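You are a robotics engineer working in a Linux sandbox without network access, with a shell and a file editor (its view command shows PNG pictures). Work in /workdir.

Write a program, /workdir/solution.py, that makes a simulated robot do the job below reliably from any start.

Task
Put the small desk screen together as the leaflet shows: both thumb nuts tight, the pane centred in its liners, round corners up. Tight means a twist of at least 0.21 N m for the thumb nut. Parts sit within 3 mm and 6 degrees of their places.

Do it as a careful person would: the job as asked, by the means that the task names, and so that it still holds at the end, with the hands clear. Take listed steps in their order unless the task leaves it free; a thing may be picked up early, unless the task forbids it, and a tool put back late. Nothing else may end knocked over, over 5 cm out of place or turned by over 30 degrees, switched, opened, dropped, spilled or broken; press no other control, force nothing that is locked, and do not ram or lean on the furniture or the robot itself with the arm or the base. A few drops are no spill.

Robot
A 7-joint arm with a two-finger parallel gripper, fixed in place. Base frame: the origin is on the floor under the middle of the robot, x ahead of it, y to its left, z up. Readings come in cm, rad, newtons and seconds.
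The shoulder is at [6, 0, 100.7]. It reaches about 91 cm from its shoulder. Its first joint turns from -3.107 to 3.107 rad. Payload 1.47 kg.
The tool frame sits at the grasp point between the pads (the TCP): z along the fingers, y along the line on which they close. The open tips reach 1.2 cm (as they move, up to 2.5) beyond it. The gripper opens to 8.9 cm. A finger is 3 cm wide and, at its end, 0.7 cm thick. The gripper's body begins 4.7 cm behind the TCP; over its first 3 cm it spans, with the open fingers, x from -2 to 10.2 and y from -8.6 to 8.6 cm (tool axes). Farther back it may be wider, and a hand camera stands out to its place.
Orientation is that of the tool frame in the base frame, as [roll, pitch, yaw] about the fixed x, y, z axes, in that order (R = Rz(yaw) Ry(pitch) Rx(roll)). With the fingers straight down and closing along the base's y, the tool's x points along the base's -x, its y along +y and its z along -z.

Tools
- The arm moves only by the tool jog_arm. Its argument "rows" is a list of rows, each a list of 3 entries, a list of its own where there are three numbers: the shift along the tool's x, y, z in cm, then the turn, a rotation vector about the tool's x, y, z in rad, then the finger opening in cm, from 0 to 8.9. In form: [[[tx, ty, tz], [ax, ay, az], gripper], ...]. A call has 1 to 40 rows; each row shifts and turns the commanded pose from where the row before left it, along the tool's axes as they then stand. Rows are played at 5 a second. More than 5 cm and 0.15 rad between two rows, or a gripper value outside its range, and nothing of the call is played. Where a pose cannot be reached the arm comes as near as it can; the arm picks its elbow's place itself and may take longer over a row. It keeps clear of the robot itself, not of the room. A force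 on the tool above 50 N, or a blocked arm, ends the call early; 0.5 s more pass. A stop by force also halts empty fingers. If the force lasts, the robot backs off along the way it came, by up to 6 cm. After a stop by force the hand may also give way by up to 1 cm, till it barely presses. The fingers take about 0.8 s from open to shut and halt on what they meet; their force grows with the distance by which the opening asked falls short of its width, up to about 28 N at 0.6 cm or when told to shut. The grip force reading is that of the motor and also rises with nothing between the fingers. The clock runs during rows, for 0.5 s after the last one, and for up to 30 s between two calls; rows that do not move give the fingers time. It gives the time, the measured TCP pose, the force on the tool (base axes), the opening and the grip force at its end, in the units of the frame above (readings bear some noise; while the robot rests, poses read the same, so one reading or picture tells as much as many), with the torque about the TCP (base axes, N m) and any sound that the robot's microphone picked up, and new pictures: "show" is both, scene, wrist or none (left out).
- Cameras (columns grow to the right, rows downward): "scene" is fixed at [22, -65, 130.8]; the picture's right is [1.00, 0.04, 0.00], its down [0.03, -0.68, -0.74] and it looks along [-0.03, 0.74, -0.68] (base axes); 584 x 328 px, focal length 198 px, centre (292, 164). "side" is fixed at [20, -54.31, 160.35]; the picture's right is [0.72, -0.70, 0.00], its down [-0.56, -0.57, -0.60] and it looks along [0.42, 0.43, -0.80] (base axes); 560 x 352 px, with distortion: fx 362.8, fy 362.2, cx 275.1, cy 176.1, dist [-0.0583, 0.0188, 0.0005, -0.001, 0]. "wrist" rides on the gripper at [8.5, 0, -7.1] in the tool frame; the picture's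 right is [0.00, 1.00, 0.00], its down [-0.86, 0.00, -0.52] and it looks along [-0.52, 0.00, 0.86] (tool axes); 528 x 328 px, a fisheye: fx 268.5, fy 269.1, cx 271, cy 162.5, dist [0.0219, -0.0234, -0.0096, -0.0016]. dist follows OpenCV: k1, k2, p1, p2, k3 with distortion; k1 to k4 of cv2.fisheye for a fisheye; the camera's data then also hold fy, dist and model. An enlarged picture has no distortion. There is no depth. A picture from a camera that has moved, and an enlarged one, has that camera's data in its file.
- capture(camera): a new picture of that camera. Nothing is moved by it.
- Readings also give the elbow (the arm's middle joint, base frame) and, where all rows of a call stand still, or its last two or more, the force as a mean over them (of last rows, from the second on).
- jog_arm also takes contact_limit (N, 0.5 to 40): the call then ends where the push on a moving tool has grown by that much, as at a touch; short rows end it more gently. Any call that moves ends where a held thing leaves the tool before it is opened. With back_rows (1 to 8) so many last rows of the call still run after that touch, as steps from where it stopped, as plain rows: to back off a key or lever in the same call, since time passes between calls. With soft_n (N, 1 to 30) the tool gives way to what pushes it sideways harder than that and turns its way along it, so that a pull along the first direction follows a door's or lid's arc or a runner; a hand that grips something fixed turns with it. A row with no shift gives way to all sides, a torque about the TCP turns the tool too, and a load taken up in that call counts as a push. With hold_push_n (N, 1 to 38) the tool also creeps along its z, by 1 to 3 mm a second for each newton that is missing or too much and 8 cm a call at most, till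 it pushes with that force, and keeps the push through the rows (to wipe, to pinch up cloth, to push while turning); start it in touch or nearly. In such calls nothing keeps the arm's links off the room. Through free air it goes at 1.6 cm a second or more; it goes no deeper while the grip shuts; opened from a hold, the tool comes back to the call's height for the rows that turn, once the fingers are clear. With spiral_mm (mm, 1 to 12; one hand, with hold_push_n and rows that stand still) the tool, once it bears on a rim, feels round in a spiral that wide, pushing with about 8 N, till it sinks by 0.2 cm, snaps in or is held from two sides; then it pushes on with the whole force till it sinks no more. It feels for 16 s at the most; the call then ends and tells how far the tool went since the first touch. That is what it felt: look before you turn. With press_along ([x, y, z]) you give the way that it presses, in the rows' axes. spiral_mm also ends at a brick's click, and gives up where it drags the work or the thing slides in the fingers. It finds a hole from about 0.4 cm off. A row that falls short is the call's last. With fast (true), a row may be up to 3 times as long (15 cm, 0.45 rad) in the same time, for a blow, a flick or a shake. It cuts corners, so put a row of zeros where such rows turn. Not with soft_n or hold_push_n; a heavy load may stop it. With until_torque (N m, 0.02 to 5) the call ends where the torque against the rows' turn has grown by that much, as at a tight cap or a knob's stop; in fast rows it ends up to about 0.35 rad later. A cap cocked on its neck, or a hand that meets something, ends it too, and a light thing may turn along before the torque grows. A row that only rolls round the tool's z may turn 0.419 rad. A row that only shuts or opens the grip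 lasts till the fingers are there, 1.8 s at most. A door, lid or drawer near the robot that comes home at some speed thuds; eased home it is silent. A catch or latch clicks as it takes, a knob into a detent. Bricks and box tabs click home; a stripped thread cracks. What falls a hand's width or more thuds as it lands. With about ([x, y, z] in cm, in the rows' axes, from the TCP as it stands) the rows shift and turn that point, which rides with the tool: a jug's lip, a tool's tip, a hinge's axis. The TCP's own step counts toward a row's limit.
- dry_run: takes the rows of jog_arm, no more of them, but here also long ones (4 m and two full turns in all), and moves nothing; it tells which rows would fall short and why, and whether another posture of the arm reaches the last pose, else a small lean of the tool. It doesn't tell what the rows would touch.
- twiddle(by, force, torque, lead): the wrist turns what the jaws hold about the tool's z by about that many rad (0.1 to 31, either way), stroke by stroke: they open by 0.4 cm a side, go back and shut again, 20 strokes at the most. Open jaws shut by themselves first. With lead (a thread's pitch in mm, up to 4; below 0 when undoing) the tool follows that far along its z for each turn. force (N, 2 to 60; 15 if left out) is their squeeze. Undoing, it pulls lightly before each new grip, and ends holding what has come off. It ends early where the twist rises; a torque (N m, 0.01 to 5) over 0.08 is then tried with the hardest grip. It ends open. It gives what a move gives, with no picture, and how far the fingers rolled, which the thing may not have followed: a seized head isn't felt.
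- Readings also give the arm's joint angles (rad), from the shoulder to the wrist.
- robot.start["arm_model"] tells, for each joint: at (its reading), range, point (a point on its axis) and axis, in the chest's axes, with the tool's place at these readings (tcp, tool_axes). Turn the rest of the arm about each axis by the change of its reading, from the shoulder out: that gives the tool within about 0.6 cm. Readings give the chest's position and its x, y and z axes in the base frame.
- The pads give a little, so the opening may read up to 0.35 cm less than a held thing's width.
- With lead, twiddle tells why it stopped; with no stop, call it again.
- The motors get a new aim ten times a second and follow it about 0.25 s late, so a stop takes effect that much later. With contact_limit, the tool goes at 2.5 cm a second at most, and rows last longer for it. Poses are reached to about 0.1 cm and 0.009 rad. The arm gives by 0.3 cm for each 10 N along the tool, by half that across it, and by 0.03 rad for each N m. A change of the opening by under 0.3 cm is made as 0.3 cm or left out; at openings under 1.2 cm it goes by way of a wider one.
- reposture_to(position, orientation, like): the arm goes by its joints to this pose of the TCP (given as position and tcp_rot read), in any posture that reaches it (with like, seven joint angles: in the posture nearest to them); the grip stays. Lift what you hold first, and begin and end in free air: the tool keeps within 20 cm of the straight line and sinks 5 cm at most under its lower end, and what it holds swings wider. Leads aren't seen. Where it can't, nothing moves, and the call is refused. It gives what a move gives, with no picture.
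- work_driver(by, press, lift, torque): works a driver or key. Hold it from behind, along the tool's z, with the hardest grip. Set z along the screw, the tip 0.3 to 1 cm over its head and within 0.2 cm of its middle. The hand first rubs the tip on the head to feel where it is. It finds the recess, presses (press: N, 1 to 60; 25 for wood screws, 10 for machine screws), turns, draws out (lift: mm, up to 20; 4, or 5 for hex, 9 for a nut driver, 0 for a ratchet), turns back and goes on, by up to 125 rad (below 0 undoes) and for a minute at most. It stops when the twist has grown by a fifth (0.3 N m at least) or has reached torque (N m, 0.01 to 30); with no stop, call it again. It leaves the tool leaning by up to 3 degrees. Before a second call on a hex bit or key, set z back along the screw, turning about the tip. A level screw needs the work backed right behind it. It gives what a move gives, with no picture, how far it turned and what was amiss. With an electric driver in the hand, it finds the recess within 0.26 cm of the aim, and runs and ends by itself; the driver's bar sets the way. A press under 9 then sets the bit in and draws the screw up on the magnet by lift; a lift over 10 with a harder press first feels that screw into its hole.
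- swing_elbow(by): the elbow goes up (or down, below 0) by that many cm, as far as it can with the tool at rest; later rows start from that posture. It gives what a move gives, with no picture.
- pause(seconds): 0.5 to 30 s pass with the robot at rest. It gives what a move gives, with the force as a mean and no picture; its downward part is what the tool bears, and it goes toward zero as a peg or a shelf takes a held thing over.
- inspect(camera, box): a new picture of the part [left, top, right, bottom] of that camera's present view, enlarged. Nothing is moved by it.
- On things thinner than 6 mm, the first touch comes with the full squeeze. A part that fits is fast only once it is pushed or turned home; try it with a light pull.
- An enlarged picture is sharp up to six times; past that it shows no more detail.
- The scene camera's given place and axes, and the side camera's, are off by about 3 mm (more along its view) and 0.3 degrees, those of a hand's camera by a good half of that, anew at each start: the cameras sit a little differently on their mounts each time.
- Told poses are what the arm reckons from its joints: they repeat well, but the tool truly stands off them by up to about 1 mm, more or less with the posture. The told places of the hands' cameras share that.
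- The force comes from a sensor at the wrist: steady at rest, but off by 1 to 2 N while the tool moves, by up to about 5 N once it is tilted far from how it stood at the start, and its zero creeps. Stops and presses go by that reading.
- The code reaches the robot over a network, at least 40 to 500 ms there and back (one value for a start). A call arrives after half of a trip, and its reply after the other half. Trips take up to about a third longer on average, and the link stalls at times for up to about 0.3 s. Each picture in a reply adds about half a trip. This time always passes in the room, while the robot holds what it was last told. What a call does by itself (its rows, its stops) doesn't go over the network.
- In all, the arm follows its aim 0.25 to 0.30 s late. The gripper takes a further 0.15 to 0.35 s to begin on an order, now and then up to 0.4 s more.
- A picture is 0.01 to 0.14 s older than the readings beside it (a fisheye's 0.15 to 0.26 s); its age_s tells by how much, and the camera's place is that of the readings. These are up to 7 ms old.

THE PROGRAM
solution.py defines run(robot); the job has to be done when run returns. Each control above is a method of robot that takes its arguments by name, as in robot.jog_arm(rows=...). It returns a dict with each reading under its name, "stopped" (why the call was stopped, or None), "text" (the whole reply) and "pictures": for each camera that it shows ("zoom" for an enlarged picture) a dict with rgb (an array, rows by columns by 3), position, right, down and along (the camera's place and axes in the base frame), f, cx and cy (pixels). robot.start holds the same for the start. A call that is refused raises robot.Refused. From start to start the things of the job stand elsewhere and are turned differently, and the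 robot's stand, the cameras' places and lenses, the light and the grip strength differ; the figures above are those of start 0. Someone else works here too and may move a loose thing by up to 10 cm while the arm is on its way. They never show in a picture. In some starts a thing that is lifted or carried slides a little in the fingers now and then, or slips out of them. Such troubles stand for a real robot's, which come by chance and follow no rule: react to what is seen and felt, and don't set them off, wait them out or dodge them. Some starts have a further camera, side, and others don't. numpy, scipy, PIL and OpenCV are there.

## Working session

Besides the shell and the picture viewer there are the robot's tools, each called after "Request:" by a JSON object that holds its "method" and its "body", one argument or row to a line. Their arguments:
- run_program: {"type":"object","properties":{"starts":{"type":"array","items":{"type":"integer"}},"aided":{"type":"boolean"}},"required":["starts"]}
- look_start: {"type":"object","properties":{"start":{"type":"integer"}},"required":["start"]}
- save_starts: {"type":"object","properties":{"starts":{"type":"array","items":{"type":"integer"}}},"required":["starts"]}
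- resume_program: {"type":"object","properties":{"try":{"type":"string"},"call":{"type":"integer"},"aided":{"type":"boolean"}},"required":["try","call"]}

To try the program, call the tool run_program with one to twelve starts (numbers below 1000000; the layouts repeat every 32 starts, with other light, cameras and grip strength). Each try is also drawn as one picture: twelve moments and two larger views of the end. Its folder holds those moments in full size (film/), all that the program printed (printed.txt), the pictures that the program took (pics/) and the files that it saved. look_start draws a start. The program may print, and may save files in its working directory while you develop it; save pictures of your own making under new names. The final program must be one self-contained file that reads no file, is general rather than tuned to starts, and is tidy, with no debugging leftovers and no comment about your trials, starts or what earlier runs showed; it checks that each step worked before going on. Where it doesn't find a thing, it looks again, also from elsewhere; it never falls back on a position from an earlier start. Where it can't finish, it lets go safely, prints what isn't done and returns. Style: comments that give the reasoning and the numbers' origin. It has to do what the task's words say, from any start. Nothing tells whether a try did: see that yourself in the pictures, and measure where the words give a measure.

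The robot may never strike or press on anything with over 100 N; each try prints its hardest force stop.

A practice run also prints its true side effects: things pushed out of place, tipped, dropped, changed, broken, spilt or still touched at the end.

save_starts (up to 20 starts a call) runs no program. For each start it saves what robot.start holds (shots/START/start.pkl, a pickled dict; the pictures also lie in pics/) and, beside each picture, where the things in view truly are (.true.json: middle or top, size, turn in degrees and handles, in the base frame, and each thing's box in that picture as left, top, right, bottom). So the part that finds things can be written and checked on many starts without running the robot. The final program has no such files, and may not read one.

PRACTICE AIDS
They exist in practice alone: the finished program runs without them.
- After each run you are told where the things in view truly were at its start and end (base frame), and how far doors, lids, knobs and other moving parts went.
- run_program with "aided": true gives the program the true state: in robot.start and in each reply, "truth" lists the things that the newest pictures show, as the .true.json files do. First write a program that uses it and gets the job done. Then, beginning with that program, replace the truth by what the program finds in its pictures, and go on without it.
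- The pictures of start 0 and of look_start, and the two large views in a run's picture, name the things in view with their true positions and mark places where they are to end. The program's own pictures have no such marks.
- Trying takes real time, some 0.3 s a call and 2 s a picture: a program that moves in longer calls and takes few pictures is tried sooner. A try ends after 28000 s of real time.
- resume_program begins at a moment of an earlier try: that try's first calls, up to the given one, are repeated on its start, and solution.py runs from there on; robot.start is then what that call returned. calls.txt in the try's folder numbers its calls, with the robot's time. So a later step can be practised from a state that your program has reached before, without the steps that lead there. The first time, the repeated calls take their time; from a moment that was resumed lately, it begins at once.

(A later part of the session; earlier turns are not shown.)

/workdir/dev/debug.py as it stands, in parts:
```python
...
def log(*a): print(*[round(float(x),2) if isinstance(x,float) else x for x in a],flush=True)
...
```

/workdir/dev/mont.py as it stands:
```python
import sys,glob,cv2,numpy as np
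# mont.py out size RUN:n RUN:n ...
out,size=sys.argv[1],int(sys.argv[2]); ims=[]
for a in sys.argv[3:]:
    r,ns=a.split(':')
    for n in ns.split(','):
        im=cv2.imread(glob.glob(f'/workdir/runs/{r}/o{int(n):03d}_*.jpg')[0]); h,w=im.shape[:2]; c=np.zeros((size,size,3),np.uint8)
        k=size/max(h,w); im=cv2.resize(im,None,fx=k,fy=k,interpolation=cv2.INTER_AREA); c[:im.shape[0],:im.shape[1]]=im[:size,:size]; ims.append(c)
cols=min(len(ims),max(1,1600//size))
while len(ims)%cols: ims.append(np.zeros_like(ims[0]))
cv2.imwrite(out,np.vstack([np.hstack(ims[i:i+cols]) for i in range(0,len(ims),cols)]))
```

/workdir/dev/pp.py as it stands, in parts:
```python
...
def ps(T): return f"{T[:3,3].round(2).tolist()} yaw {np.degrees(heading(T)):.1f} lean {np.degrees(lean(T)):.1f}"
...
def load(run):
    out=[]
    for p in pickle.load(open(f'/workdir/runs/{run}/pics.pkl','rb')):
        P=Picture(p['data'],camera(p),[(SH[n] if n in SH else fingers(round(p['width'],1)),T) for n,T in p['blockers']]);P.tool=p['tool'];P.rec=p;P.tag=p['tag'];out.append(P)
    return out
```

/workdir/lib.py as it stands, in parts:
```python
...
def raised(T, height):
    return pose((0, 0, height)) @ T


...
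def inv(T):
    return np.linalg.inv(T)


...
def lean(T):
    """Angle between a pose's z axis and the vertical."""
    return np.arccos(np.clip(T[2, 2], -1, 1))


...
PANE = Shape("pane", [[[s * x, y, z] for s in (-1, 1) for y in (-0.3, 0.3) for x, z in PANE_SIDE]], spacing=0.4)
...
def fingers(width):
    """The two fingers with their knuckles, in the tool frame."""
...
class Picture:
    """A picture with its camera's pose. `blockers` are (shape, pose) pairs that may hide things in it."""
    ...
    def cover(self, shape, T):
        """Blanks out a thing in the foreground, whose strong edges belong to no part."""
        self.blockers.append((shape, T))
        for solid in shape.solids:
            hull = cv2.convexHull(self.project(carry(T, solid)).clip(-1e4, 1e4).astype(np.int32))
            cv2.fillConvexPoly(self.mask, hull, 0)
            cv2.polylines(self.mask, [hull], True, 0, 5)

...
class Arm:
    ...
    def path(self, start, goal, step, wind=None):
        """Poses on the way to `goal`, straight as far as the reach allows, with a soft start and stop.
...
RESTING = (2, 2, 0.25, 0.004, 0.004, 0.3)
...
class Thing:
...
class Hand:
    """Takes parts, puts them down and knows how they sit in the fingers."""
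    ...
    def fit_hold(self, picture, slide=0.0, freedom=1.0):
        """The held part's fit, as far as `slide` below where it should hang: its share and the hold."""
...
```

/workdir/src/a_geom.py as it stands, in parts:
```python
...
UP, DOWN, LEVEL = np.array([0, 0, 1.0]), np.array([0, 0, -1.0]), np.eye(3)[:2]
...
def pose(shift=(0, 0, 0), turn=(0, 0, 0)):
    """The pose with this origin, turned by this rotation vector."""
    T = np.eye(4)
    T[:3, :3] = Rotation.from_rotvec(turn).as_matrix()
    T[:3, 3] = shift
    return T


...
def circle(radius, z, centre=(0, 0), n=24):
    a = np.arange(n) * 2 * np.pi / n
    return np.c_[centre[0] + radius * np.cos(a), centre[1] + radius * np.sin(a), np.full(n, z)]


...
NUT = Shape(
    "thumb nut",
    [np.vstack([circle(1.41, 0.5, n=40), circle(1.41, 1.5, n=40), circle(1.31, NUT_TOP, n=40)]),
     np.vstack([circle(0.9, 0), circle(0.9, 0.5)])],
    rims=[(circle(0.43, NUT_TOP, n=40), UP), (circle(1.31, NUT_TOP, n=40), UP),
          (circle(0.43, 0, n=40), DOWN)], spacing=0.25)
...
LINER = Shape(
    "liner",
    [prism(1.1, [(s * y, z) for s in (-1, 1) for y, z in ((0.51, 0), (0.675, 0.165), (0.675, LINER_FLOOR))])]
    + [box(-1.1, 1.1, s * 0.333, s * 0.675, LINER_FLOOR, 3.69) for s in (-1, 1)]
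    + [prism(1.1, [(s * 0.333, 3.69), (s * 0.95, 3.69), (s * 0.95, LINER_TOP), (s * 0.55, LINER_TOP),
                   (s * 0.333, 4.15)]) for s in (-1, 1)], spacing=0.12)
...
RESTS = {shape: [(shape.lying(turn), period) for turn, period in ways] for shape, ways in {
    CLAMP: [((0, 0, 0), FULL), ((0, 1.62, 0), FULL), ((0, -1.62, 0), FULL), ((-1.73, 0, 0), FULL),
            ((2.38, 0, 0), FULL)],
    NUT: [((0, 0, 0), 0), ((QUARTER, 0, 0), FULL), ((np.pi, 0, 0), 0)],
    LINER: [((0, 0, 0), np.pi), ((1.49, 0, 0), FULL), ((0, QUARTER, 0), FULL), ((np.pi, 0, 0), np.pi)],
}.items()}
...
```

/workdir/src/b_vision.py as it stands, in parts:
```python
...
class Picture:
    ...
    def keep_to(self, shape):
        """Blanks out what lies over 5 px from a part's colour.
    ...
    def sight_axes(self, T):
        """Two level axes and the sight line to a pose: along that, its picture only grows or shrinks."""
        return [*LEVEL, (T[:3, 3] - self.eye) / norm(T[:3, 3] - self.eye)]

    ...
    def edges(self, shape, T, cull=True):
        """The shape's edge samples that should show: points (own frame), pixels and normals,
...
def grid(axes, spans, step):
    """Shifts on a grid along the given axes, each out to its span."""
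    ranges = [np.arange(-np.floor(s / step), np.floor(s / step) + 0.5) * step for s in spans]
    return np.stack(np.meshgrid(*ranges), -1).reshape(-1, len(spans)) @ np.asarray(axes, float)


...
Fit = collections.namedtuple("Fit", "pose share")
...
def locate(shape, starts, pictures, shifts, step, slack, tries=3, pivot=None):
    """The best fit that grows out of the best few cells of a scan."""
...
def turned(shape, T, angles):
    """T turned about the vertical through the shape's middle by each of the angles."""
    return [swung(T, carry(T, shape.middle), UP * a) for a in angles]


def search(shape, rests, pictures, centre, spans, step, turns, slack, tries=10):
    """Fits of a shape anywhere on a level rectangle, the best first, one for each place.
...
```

View /workdir/a.png

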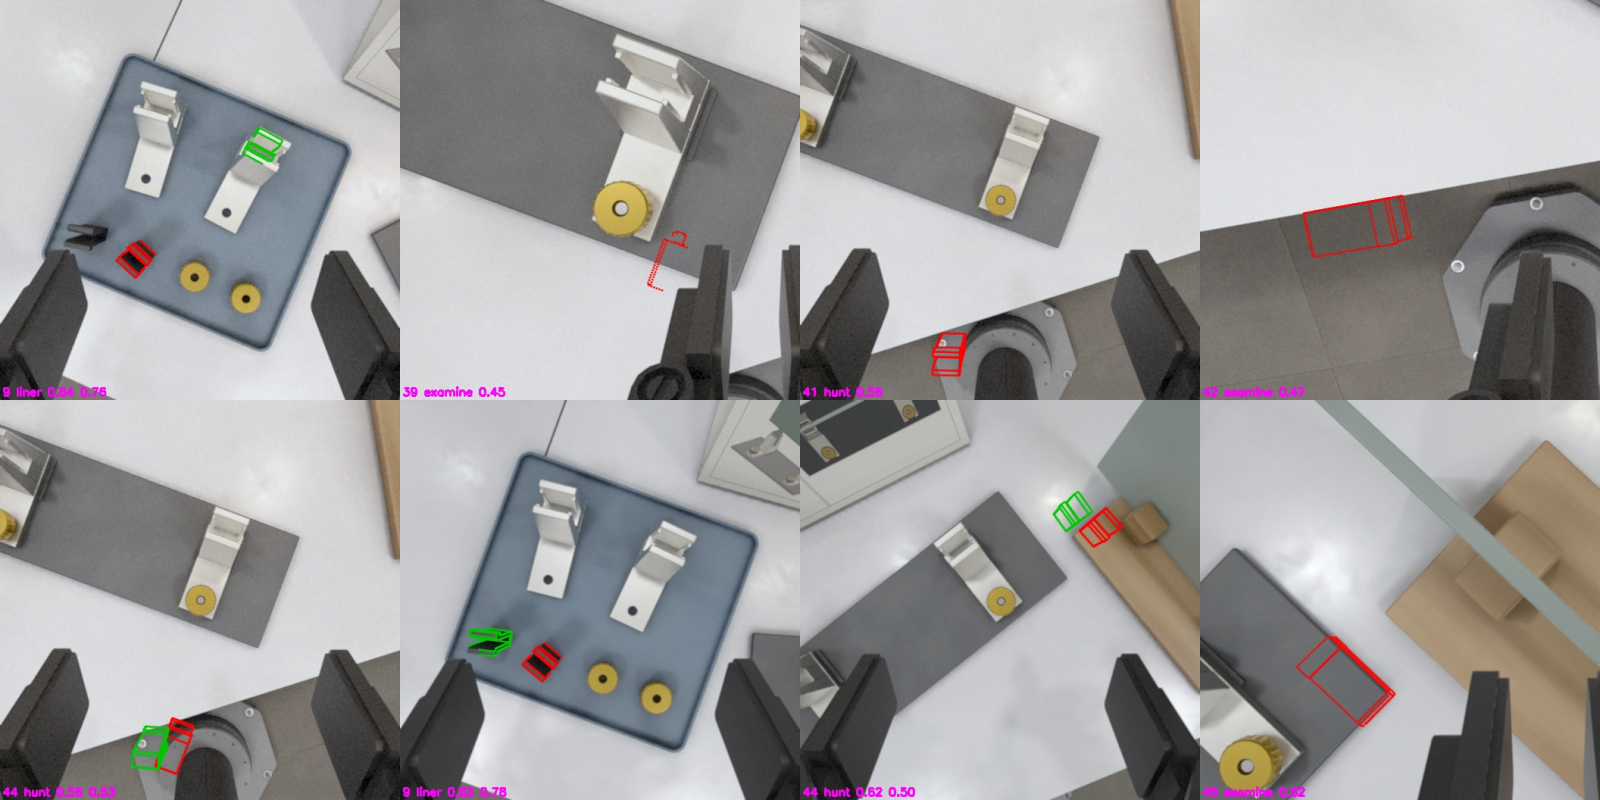

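```bash
cd /workdir && cat dev/pp.py; cat > dev/t_hp.py <<'EOF'
import sys,time,glob; sys.path.insert(0,'/workdir/dev')
from pp import *
import lib
lib.show=lambda *a:None
class O: pass
for f in sorted(glob.glob('/workdir/runs/02[89]_*/pics.pkl')):
    pk=pickle.load(open(f,'rb'))
    idx=[i for i,p in enumerate(pk) if p['tag']=='held' and p['fits'][0][0]=='pane']
    p=pk[idx[0]]
    hold=inv(p['fits'][0][1])@p['tool']
    P=Picture(p['data'],p['camera']); P.cover(fingers(round(p['width'],1)),p['tool']); P.mask[:]=1
    arm=O(); arm.tool=p['tool']; sc=O(); sc.load=Thing(PANE,hold); h=Hand(arm,sc)
    row=[]
    for dz in np.arange(-0.9,1.3,0.3):
        sc.load=Thing(PANE,raised(hold,dz)); s,H=h.fit_hold(P); row.append(s)
    sc.load=Thing(PANE,hold); s0,H0=h.fit_hold(P); s,H=h.fit_hold(P,2.5)
    print(f.split('/')[3],'tilt %2.0f'%(180-np.degrees(lean(hold))),'old %.2f'%p['fits'][0][2],np.round(row,2),'| %.2f'%s0,(H0-hold)[:3,3].round(2),'%.2f'%s,(H-hold)[:3,3].round(2),flush=True)
EOF
python3 dev/t_hp.py
```

```text
import pickle,sys
sys.path.insert(0,'/workdir')
from lib import *
SH={s.name:s for s in globals().values() if isinstance(s,Shape)}
np.set_printoptions(precision=2,suppress=True,linewidth=200)
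def ps(T): return f"{T[:3,3].round(2).tolist()} yaw {np.degrees(heading(T)):.1f} lean {np.degrees(lean(T)):.1f}"
def camera(p):
    d=p['data']; return p['camera'] if 'camera' in p else pose(d['position'],rotvec(np.array([d['right'],d['down'],d['along']]).T))@p.get('error',np.eye(4))
def load(run):
    out=[]
    for p in pickle.load(open(f'/workdir/runs/{run}/pics.pkl','rb')):
        P=Picture(p['data'],camera(p),[(SH[n] if n in SH else fingers(round(p['width'],1)),T) for n,T in p['blockers']]);P.tool=p['tool'];P.rec=p;P.tag=p['tag'];out.append(P)
    return out
028_start15 tilt  0 old 0.26 [0.59 0.65 0.62 0.65 0.5  1.   1.   0.89] | 0.65 [-0. -0.  0.] 1.00 [-0.    0.02  0.61]
028_start52 tilt 39 old 0.86 [0.98 1.   1.   1.   1.   0.94 0.91 0.53] | 1.00 [ 0. -0. -0.] 1.00 [-0.   0.   0.3]
028_start64 tilt 18 old 0.68 [0.66 0.53 0.89 1.   1.   0.7  0.62 0.62] | 1.00 [ 0. -0. -0.] 1.00 [-0.    0.01  0.29]
028_start65 tilt 16 old 0.68 [0.76 0.64 0.97 1.   1.   0.82 0.65 0.68] | 1.00 [ 0. -0. -0.] 1.00 [ 0. -0. -0.]
028_start67 tilt 25 old 0.70 [0.5  0.83 1.   1.   0.98 0.66 0.74 0.74] | 1.00 [-0. -0. -0.] 0.98 [-0.   -0.01  0.29]
028_start72 tilt 18 old 0.68 [0.66 0.71 1.   1.   0.98 0.78 0.79 0.79] | 1.00 [-0.   -0.   -0.01] 1.00 [-0.   -0.   -0.01]
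028_start73 tilt 11 old 0.67 [0.67 0.53 1.   1.   0.64 0.67 0.58 0.5 ] | 1.00 [-0.    0.   -0.01] 1.00 [-0.    0.   -0.01]
028_start76 tilt  5 old 0.56 [0.61 0.58 0.94 0.94 0.67 0.66 0.58 0.5 ] | 0.94 [ 0.    0.   -0.01] 0.67 [0.   0.05 0.29]
028_start80 tilt 28 old 0.77 [0.5  1.   1.   1.   0.98 0.89 0.7  0.52] | 1.00 [-0.    0.01  0.  ] 1.00 [-0.    0.01  0.  ]
028_start81 tilt  0 old 0.56 [0.67 0.67 0.86 1.   0.64 0.58 0.5  0.5 ] | 1.00 [ 0.   -0.01 -0.01] 1.00 [ 0.   -0.01 -0.01]
028_start87 tilt 11 old 0.67 [0.55 0.72 1.   1.   0.76 0.74 0.63 0.66] | 1.00 [ 0.   -0.   -0.01] 1.00 [ 0.   -0.   -0.01]
028_start92 tilt  0 old 0.56 [0.78 0.69 0.92 1.   0.78 0.69 0.5  0.55] | 1.00 [ 0.    0.   -0.01] 1.00 [ 0.    0.   -0.01]
029_start66 tilt  0 old 0.56 [0.53 0.56 1.   1.   0.86 0.83 0.64 0.5 ] | 1.00 [-0.   -0.01  0.01] 1.00 [-0.   -0.01  0.01]
029_start68 tilt 27 old 0.78 [0.64 0.93 1.   1.   1.   0.87 0.56 0.57] | 1.00 [ 0. -0. -0.] 1.00 [ 0.   -0.01  0.29]
029_start69 tilt  0 old 0.44 [0.72 0.67 1.   0.94 0.78 0.58 0.56 0.67] | 0.94 [ 0.    0.01 -0.01] 0.94 [ 0.    0.01 -0.01]
029_start70 tilt  0 old 0.53 [0.68 0.68 1.   1.   0.67 0.58 0.5  0.5 ] | 1.00 [ 0.    0.01 -0.01] 1.00 [ 0.    0.01 -0.01]
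029_start71 tilt  0 old 0.53 [0.61 0.69 0.72 0.97 0.62 0.81 0.56 0.51] | 0.97 [ 0. -0. -0.] 0.97 [ 0. -0. -0.]
029_start74 tilt  0 old 0.50 [0.68 0.62 0.92 1.   0.61 0.64 0.44 0.44] | 1.00 [-0.   -0.01 -0.01] 1.00 [-0.   -0.01 -0.01]
029_start75 tilt  0 old 0.50 [0.67 0.67 0.83 1.   0.72 0.66 0.5  0.5 ] | 1.00 [ 0.    0.01 -0.01] 0.72 [-0.   -0.03  0.3 ]
029_start77 tilt  0 old 0.80 [0.75 0.78 0.92 1.   0.9  0.79 0.81 0.5 ] | 1.00 [ 0.   -0.01 -0.01] 1.00 [ 0.   -0.01 -0.01]
029_start83 tilt 18 old 0.68 [0.61 0.79 1.   1.   0.57 0.72 0.71 0.63] | 1.00 [ 0.    0.01 -0.01] 1.00 [ 0.    0.01 -0.01]
029_start88 tilt  0 old 0.56 [0.69 0.72 0.92 1.   0.78 0.69 0.62 0.63] | 1.00 [ 0.   -0.   -0.01] 1.00 [ 0.   -0.   -0.01]
029_start90 tilt  9 old 0.63 [0.69 0.58 1.   1.   0.87 0.84 0.76 0.58] | 1.00 [ 0.    0.   -0.01] 1.00 [ 0.    0.   -0.01]
029_start91 tilt  0 old 0.56 [0.56 0.71 0.82 1.   0.92 0.81 0.56 0.92] | 1.00 [-0.    0.01 -0.01] 1.00 [-0.    0.01 -0.01]
```

```bash
cd /workdir && cat > dev/t_cf.py <<'EOF'
import sys,time,glob; sys.path.insert(0,'/workdir/dev')
from pp import *
rng=np.random.default_rng(0); bad={3:0,8:0,'again':0}; n=0; tm={3:0,8:0,'again':0}
for f in sorted(glob.glob('/workdir/runs/02[89]_*/pics.pkl')):
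    pk=pickle.load(open(f,'rb'))
    for i,p in enumerate(pk):
        if p['tag']!='pane' or p['data'].get('model')=='fisheye' or p['fits'][0][2]<0.8: continue
        P=Picture(p['data'],p['camera']); P.cover(fingers(round(p['width'],1)),p['tool'])
        T0=p['fits'][0][1]; row=[]
        for k in range(4):
            T=pose(rng.normal(size=3)*(0.4,0.4,0.1))@T0@pose(turn=UP*rng.normal()*0.01)
            r={}
            for tries in (3,8):
                t=time.time()
                r[tries]=locate(PANE,turned(PANE,T,[-0.04,0,0.04]),[P],grid(P.sight_axes(T),(1.7,1.7,0.9),0.4),0.4,RESTING,tries); tm[tries]+=time.time()-t
            row.append(r)
        best=max(x.share for r in row for x in r.values())
        for r in row:
            n+=1
            for k,x in r.items(): bad[k]+=x.share<best-0.06
        if any(x.share<best-0.06 for r in row for x in r.values()): print(f.split('/')[3],i,'%.2f'%best,[[round(float(x.share),2) for x in r.values()] for r in row],flush=True)
print(n,bad,tm)
EOF
cat > dev/t_sv.py <<'EOF'
import sys,time,glob; sys.path.insert(0,'/workdir/dev')
from pp import *
for f in sorted(glob.glob('/workdir/runs/02[89]_*/pics.pkl')):
    pk=pickle.load(open(f,'rb'))
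    i=[i for i,p in enumerate(pk) if p['tag']=='liner'][0]; p=pk[i]
    tray=[q for q in pk[:i] if q['tag']=='tray'][-1]['fits'][0][1]; plate=[q for q in pk[:i] if q['tag']=='foot plate'][-1]['fits'][0][1]
    c=np.r_[tray[:2,3],plate[2,3]+0.2]; out=[]
    for shape in (LINER,NUT):
      for m in (0,1):
        P=Picture(p['data'],p['camera']); P.cover(fingers(round(p['width'],1)),p['tool'])
        if m: P.keep_to(shape)
        fits=search(shape,[RESTS[shape][0][0]],[P],c,(14,14),0.3,RESTS[shape][0][1],RESTING)
        out.append(' '.join('%.2f'%x.share for x in (fits+[Fit(0,0)]*3)[:3]))
    print(f.split('/')[3],' | '.join(out),flush=True)
EOF
(timeout 560 python3 dev/t_cf.py > o1.txt 2>&1 &) ; timeout 560 python3 dev/t_sv.py; sleep 5; cat o1.txt
```

```text
028_start15 0.90 0.80 0.76 | 0.90 0.80 0.65 | 0.93 0.92 0.58 | 0.93 0.93 0.26
028_start52 0.86 0.84 0.74 | 0.86 0.84 0.72 | 0.89 0.87 0.54 | 0.89 0.87 0.00
028_start64 0.86 0.84 0.78 | 0.86 0.84 0.78 | 0.96 0.89 0.53 | 0.97 0.90 0.00
028_start65 0.90 0.84 0.84 | 0.90 0.84 0.84 | 0.95 0.88 0.54 | 0.95 0.88 0.00
028_start67 0.85 0.83 0.70 | 0.85 0.83 0.70 | 0.91 0.89 0.52 | 0.92 0.90 0.00
028_start72 0.93 0.84 0.82 | 0.93 0.84 0.82 | 0.91 0.90 0.53 | 0.92 0.90 0.00
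028_start73 0.87 0.83 0.59 | 0.87 0.83 0.58 | 0.90 0.90 0.50 | 0.91 0.90 0.00
028_start76 0.81 0.81 0.73 | 0.81 0.81 0.71 | 0.90 0.90 0.51 | 0.90 0.90 0.24
028_start80 0.89 0.81 0.75 | 0.89 0.81 0.66 | 0.92 0.90 0.49 | 0.92 0.90 0.00
028_start81 0.85 0.83 0.80 | 0.85 0.83 0.80 | 0.95 0.92 0.55 | 0.95 0.92 0.00
028_start87 0.83 0.83 0.77 | 0.83 0.83 0.73 | 0.94 0.93 0.53 | 0.94 0.93 0.27
028_start92 0.89 0.85 0.82 | 0.89 0.85 0.67 | 0.94 0.91 0.53 | 0.94 0.92 0.00
029_start66 0.89 0.82 0.79 | 0.89 0.82 0.69 | 0.93 0.92 0.53 | 0.94 0.92 0.00
029_start68 0.86 0.81 0.75 | 0.86 0.81 0.62 | 0.92 0.91 0.50 | 0.94 0.93 0.00
029_start69 0.89 0.85 0.76 | 0.89 0.85 0.67 | 0.90 0.89 0.51 | 0.92 0.90 0.00
029_start70 0.82 0.82 0.75 | 0.82 0.82 0.71 | 0.89 0.87 0.52 | 0.89 0.88 0.00
029_start71 0.87 0.83 0.82 | 0.87 0.83 0.67 | 0.92 0.92 0.57 | 0.93 0.93 0.00
029_start74 0.84 0.76 0.76 | 0.84 0.77 0.66 | 0.95 0.94 0.53 | 0.95 0.94 0.00
029_start75 0.83 0.78 0.76 | 0.83 0.78 0.60 | 0.92 0.91 0.49 | 0.92 0.91 0.22
029_start77 0.85 0.85 0.76 | 0.85 0.85 0.71 | 0.94 0.93 0.59 | 0.94 0.92 0.00
029_start83 0.84 0.83 0.68 | 0.84 0.83 0.61 | 0.87 0.86 0.50 | 0.88 0.87 0.00
029_start88 0.88 0.85 0.81 | 0.88 0.85 0.69 | 0.95 0.94 0.58 | 0.95 0.94 0.00
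029_start90 0.90 0.85 0.77 | 0.90 0.85 0.69 | 0.92 0.90 0.56 | 0.92 0.90 0.00
029_start91 0.84 0.84 0.73 | 0.84 0.84 0.64 | 0.92 0.90 0.56 | 0.92 0.90 0.00
029_start71 77 0.95 [[0.83, 0.83], [0.95, 0.95], [0.93, 0.93], [0.95, 0.95]]
200 {3: np.int64(1), 8: np.int64(1), 'again': 0} {3: 10.791216850280762, 8: 21.92488670349121, 'again': 0}
```

```bash
cd /workdir && cat > dev/t_cf2.py <<'EOF'
import sys,time,glob; sys.path.insert(0,'/workdir/dev')
from pp import *
rng=np.random.default_rng(0)
pk=pickle.load(open('/workdir/runs/029_start71/pics.pkl','rb'))
for i in (77,58):
  p=pk[i]
  P=Picture(p['data'],p['camera']); P.cover(fingers(round(p['width'],1)),p['tool'])
  T0=pk[58]['fits'][0][1]
  for k in range(16 if i==77 else 6):
    T=pose(rng.normal(size=3)*(0.4,0.4,0.1)*(k>0))@T0
    a=locate(PANE,turned(PANE,T,[-0.04,0,0.04]),[P],grid(P.sight_axes(T),(1.7,1.7,0.9),0.4),0.4,RESTING)
    b=locate(PANE,[a.pose],[P],grid(P.sight_axes(T),(0.7,0.7,1.3),0.2),0.2,RESTING)
    print(ps(a.pose),'%.2f'%a.share,ps(b.pose),'%.2f'%b.share)
EOF
cat > dev/t_sv2.py <<'EOF'
import sys,time,glob; sys.path.insert(0,'/workdir/dev')
from pp import *
ims=[]
for r in '028_start64 028_start65 028_start72 028_start81 029_start74 029_start75'.split():
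    pk=pickle.load(open(f'/workdir/runs/{r}/pics.pkl','rb'))
    i=[i for i,p in enumerate(pk) if p['tag']=='liner'][0]; p=pk[i]
    tray=[q for q in pk[:i] if q['tag']=='tray'][-1]['fits'][0][1]; plate=[q for q in pk[:i] if q['tag']=='foot plate'][-1]['fits'][0][1]
    c=np.r_[tray[:2,3],plate[2,3]+0.2]; shape=LINER
    P=Picture(p['data'],p['camera']); P.cover(fingers(round(p['width'],1)),p['tool']); P.keep_to(shape)
    fits=search(shape,[RESTS[shape][0][0]],[P],c,(14,14),0.3,RESTS[shape][0][1],RESTING)
    im=P.rgb.copy()
    for k,f in enumerate(fits[:3]):
        for u in P.edges(shape,f.pose)[1]: cv2.circle(im,(int(u[0]*16),int(u[1]*16)),8,[(255,0,0),(0,200,0),(255,0,255)][k],-1,cv2.LINE_AA,4)
    print(r,c[2].round(2),[(ps(f.pose),round(f.share,2)) for f in fits[:3]])
    ims.append(cv2.resize(im,(530,530)))
cv2.imwrite('a.png',np.vstack([np.hstack(ims[:3]),np.hstack(ims[3:])])[:,:,::-1])
EOF
(python3 dev/t_cf2.py > o1.txt 2>&1 &) ; python3 dev/t_sv2.py; sleep 3; cat o1.txt
```

```text
028_start64 75.4 [('[61.78, 22.32, 75.34] yaw 102.5 lean 0.1', np.float64(0.86)), ('[61.81, 17.3, 75.29] yaw 70.4 lean 0.0', np.float64(0.84)), ('[75.23, 10.95, 75.4] yaw 85.2 lean 0.1', np.float64(0.78))]
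028_start65 75.41 [('[57.78, 28.08, 75.29] yaw 102.9 lean 0.1', np.float64(0.9)), ('[71.28, 16.78, 75.45] yaw 85.7 lean 0.1', np.float64(0.84)), ('[57.84, 23.06, 75.3] yaw 70.7 lean 0.0', np.float64(0.84))]
028_start72 75.43 [('[49.72, 17.32, 75.3] yaw 124.6 lean 0.0', np.float64(0.93)), ('[51.6, 12.67, 75.29] yaw 92.1 lean 0.0', np.float64(0.84)), ('[66.32, 11.72, 75.59] yaw 107.4 lean 0.1', np.float64(0.82))]
028_start81 75.37 [('[59.15, 41.11, 75.27] yaw 107.6 lean 0.1', np.float64(0.85)), ('[59.57, 36.11, 75.23] yaw 75.1 lean 0.0', np.float64(0.83)), ('[73.51, 30.9, 75.33] yaw 90.2 lean 0.1', np.float64(0.8))]
029_start74 75.32 [('[54.58, 28.16, 75.03] yaw 71.8 lean 0.1', np.float64(0.84)), ('[54.48, 33.2, 75.15] yaw 104.9 lean 0.1', np.float64(0.77)), ('[67.91, 31.66, 75.4] yaw 97.6 lean 0.1', np.float64(0.66))]
029_start75 75.22 [('[54.41, 23.1, 75.01] yaw 70.2 lean 0.1', np.float64(0.83)), ('[54.43, 28.16, 75.07] yaw 103.1 lean 0.0', np.float64(0.78)), ('[67.85, 16.61, 75.45] yaw 86.6 lean 0.1', np.float64(0.6))]
[57.08, -37.34, 75.55] yaw 5.8 lean 0.6 0.83 [57.49, -36.76, 76.16] yaw 5.9 lean 1.2 0.94
[57.09, -37.33, 75.56] yaw 5.8 lean 0.6 0.83 [57.49, -36.76, 76.16] yaw 5.9 lean 1.2 0.93
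[57.08, -37.34, 75.54] yaw 5.8 lean 0.6 0.83 [57.49, -36.76, 76.16] yaw 5.9 lean 1.2 0.93
[57.51, -36.74, 76.11] yaw 5.7 lean 1.0 0.89 [57.51, -36.81, 76.22] yaw 5.8 lean 1.6 0.97
[57.07, -37.35, 75.53] yaw 5.8 lean 0.5 0.83 [57.49, -36.76, 76.15] yaw 5.9 lean 1.2 0.92
[57.08, -37.34, 75.55] yaw 5.8 lean 0.6 0.83 [57.49, -36.76, 76.16] yaw 5.9 lean 1.2 0.93
[57.51, -36.74, 76.13] yaw 5.7 lean 1.1 0.91 [57.51, -36.81, 76.23] yaw 5.8 lean 1.7 0.97
[57.51, -36.74, 76.13] yaw 5.7 lean 1.1 0.91 [57.51, -36.81, 76.23] yaw 5.8 lean 1.7 0.97
[57.07, -37.35, 75.53] yaw 5.8 lean 0.6 0.83 [57.49, -36.76, 76.16] yaw 5.9 lean 1.2 0.93
[57.09, -37.33, 75.56] yaw 5.8 lean 0.6 0.83 [57.49, -36.76, 76.16] yaw 5.9 lean 1.2 0.93
[57.5, -36.74, 76.13] yaw 5.7 lean 1.1 0.91 [57.51, -36.81, 76.23] yaw 5.8 lean 1.7 0.98
[57.51, -36.74, 76.11] yaw 5.7 lean 1.0 0.90 [57.51, -36.81, 76.22] yaw 5.8 lean 1.6 0.97
[57.5, -36.73, 76.15] yaw 5.8 lean 1.1 0.91 [57.51, -36.81, 76.23] yaw 5.8 lean 1.7 0.97
[58.02, -37.23, 75.56] yaw 5.6 lean 0.7 0.82 [57.51, -36.75, 76.16] yaw 5.6 lean 1.2 0.96
[57.08, -37.34, 75.55] yaw 5.8 lean 0.6 0.84 [57.49, -36.76, 76.16] yaw 5.9 lean 1.2 0.93
[57.56, -36.67, 76.1] yaw 5.3 lean 0.8 0.78 [57.52, -36.78, 76.19] yaw 5.6 lean 1.4 0.95
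[57.55, -36.79, 76.26] yaw 5.6 lean 0.4 0.98 [57.55, -36.79, 76.26] yaw 5.6 lean 0.4 0.98
[57.55, -36.79, 76.26] yaw 5.6 lean 0.4 0.98 [57.55, -36.79, 76.26] yaw 5.6 lean 0.4 0.98
[57.55, -36.79, 76.26] yaw 5.6 lean 0.4 0.98 [57.55, -36.79, 76.26] yaw 5.6 lean 0.4 0.98
[57.55, -36.79, 76.26] yaw 5.6 lean 0.4 0.98 [57.55, -36.79, 76.26] yaw 5.6 lean 0.4 0.98
[57.55, -36.79, 76.27] yaw 5.6 lean 0.5 0.99 [57.55, -36.79, 76.26] yaw 5.6 lean 0.5 0.98
[57.55, -36.79, 76.26] yaw 5.6 lean 0.4 0.98 [57.55, -36.79, 76.26] yaw 5.6 lean 0.4 0.98
```

View /workdir/a.png

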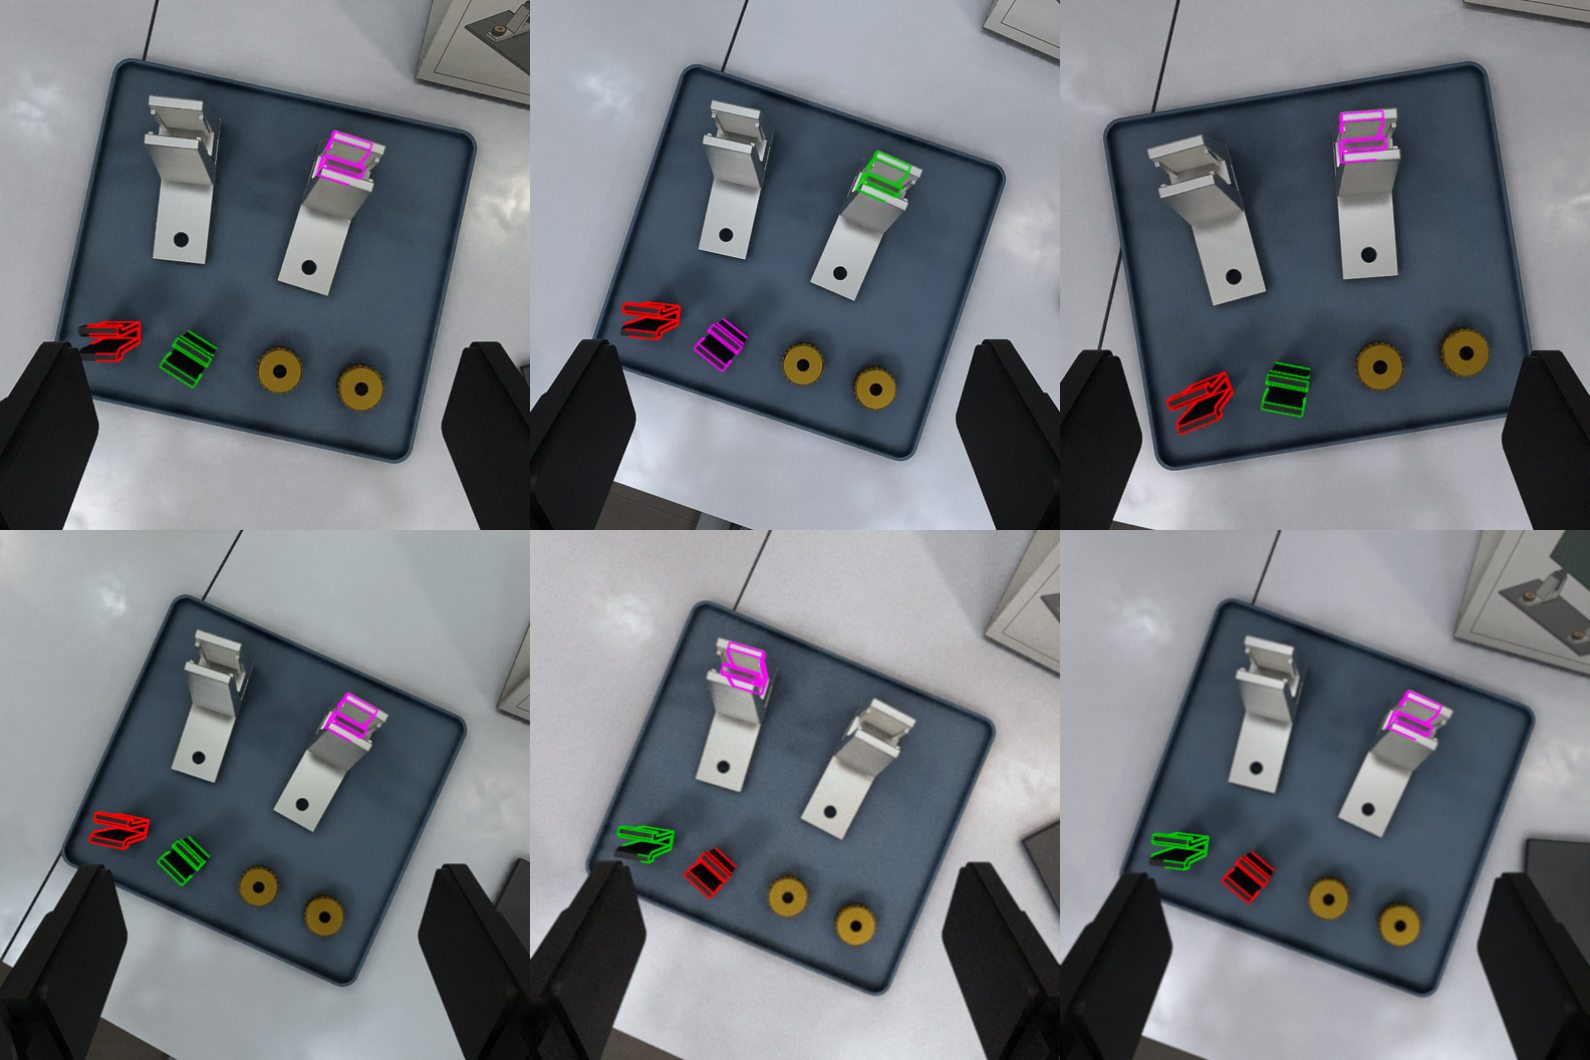

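```bash
cd /workdir && cat > dev/t_hc.py <<'EOF'
import glob,re,numpy as np,collections
D=collections.defaultdict(list)
for f in sorted(glob.glob('runs/02[0-9]_*/log.txt')):
    grp=[];prev=None
    for l in open(f):
        m=re.match(r'FIT (\d+) held (.*?) \[.* share ([-\d.]+)',l)
        if m: grp.append((m[2],float(m[3]),m[1]))
        elif grp:
            D[grp[0][0]].append((max(g[1] for g in grp),f.split('/')[1]+':'+grp[0][2],[g[1] for g in grp],'T' if 'Trouble' in l else '')); grp=[]
for k,v in D.items():
    if k=='pane': continue
    v.sort(); print(k,len(v),np.percentile([a[0] for a in v],[2,10,50]).round(2))
    for a in v[:10]: print('   ',a[1:])
EOF
python3 dev/t_hc.py; python3 dev/mont.py a.png 400 028_start80:12,13 029_start91:13 029_start90:17,55,56 028_start15:52 028_start64:50
```

```text
liner 497 [0.69 0.75 0.85]
    ('021_start16:182', [0.58], 'T')
    ('021_start16:177', [0.59], 'T')
    ('021_start16:102', [0.62], '')
    ('021_start16:144', [0.62], '')
    ('021_start16:51', [0.63], '')
    ('021_start25:105', [0.65, 0.63], '')
    ('021_start18:137', [0.58, 0.67], 'T')
    ('021_start21:77', [0.61, 0.67], '')
    ('021_start25:40', [0.67], '')
    ('021_start18:104', [0.68, 0.69], '')
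clamp 165 [0.69 0.72 0.89]
    ('021_start8:14', [0.35, 0.43], 'T')
    ('028_start76:15', [0.68, 0.68], '')
    ('028_start80:12', [0.63, 0.68], '')
    ('028_start72:13', [0.67, 0.69], '')
    ('029_start71:26', [0.68, 0.69], '')
    ('029_start88:13', [0.68, 0.69], '')
    ('029_start91:13', [0.65, 0.69], '')
    ('028_start65:13', [0.7, 0.67], '')
    ('028_start73:13', [0.7, 0.7], '')
    ('028_start15:12', [0.7, 0.71], '')
thumb nut 205 [0.91 0.93 0.97]
    ('029_start68:38', [0.86], '')
    ('029_start70:29', [0.87], '')
    ('020_start9:21', [0.9], '')
    ('022_start9:55', [0.91], '')
    ('029_start75:29', [0.91], '')
    ('021_start23:37', [0.92], '')
    ('022_start9:41', [0.92], '')
    ('022_start9:51', [0.92], '')
    ('022_start9:54', [0.92], '')
    ('029_start68:29', [0.92], '')
```

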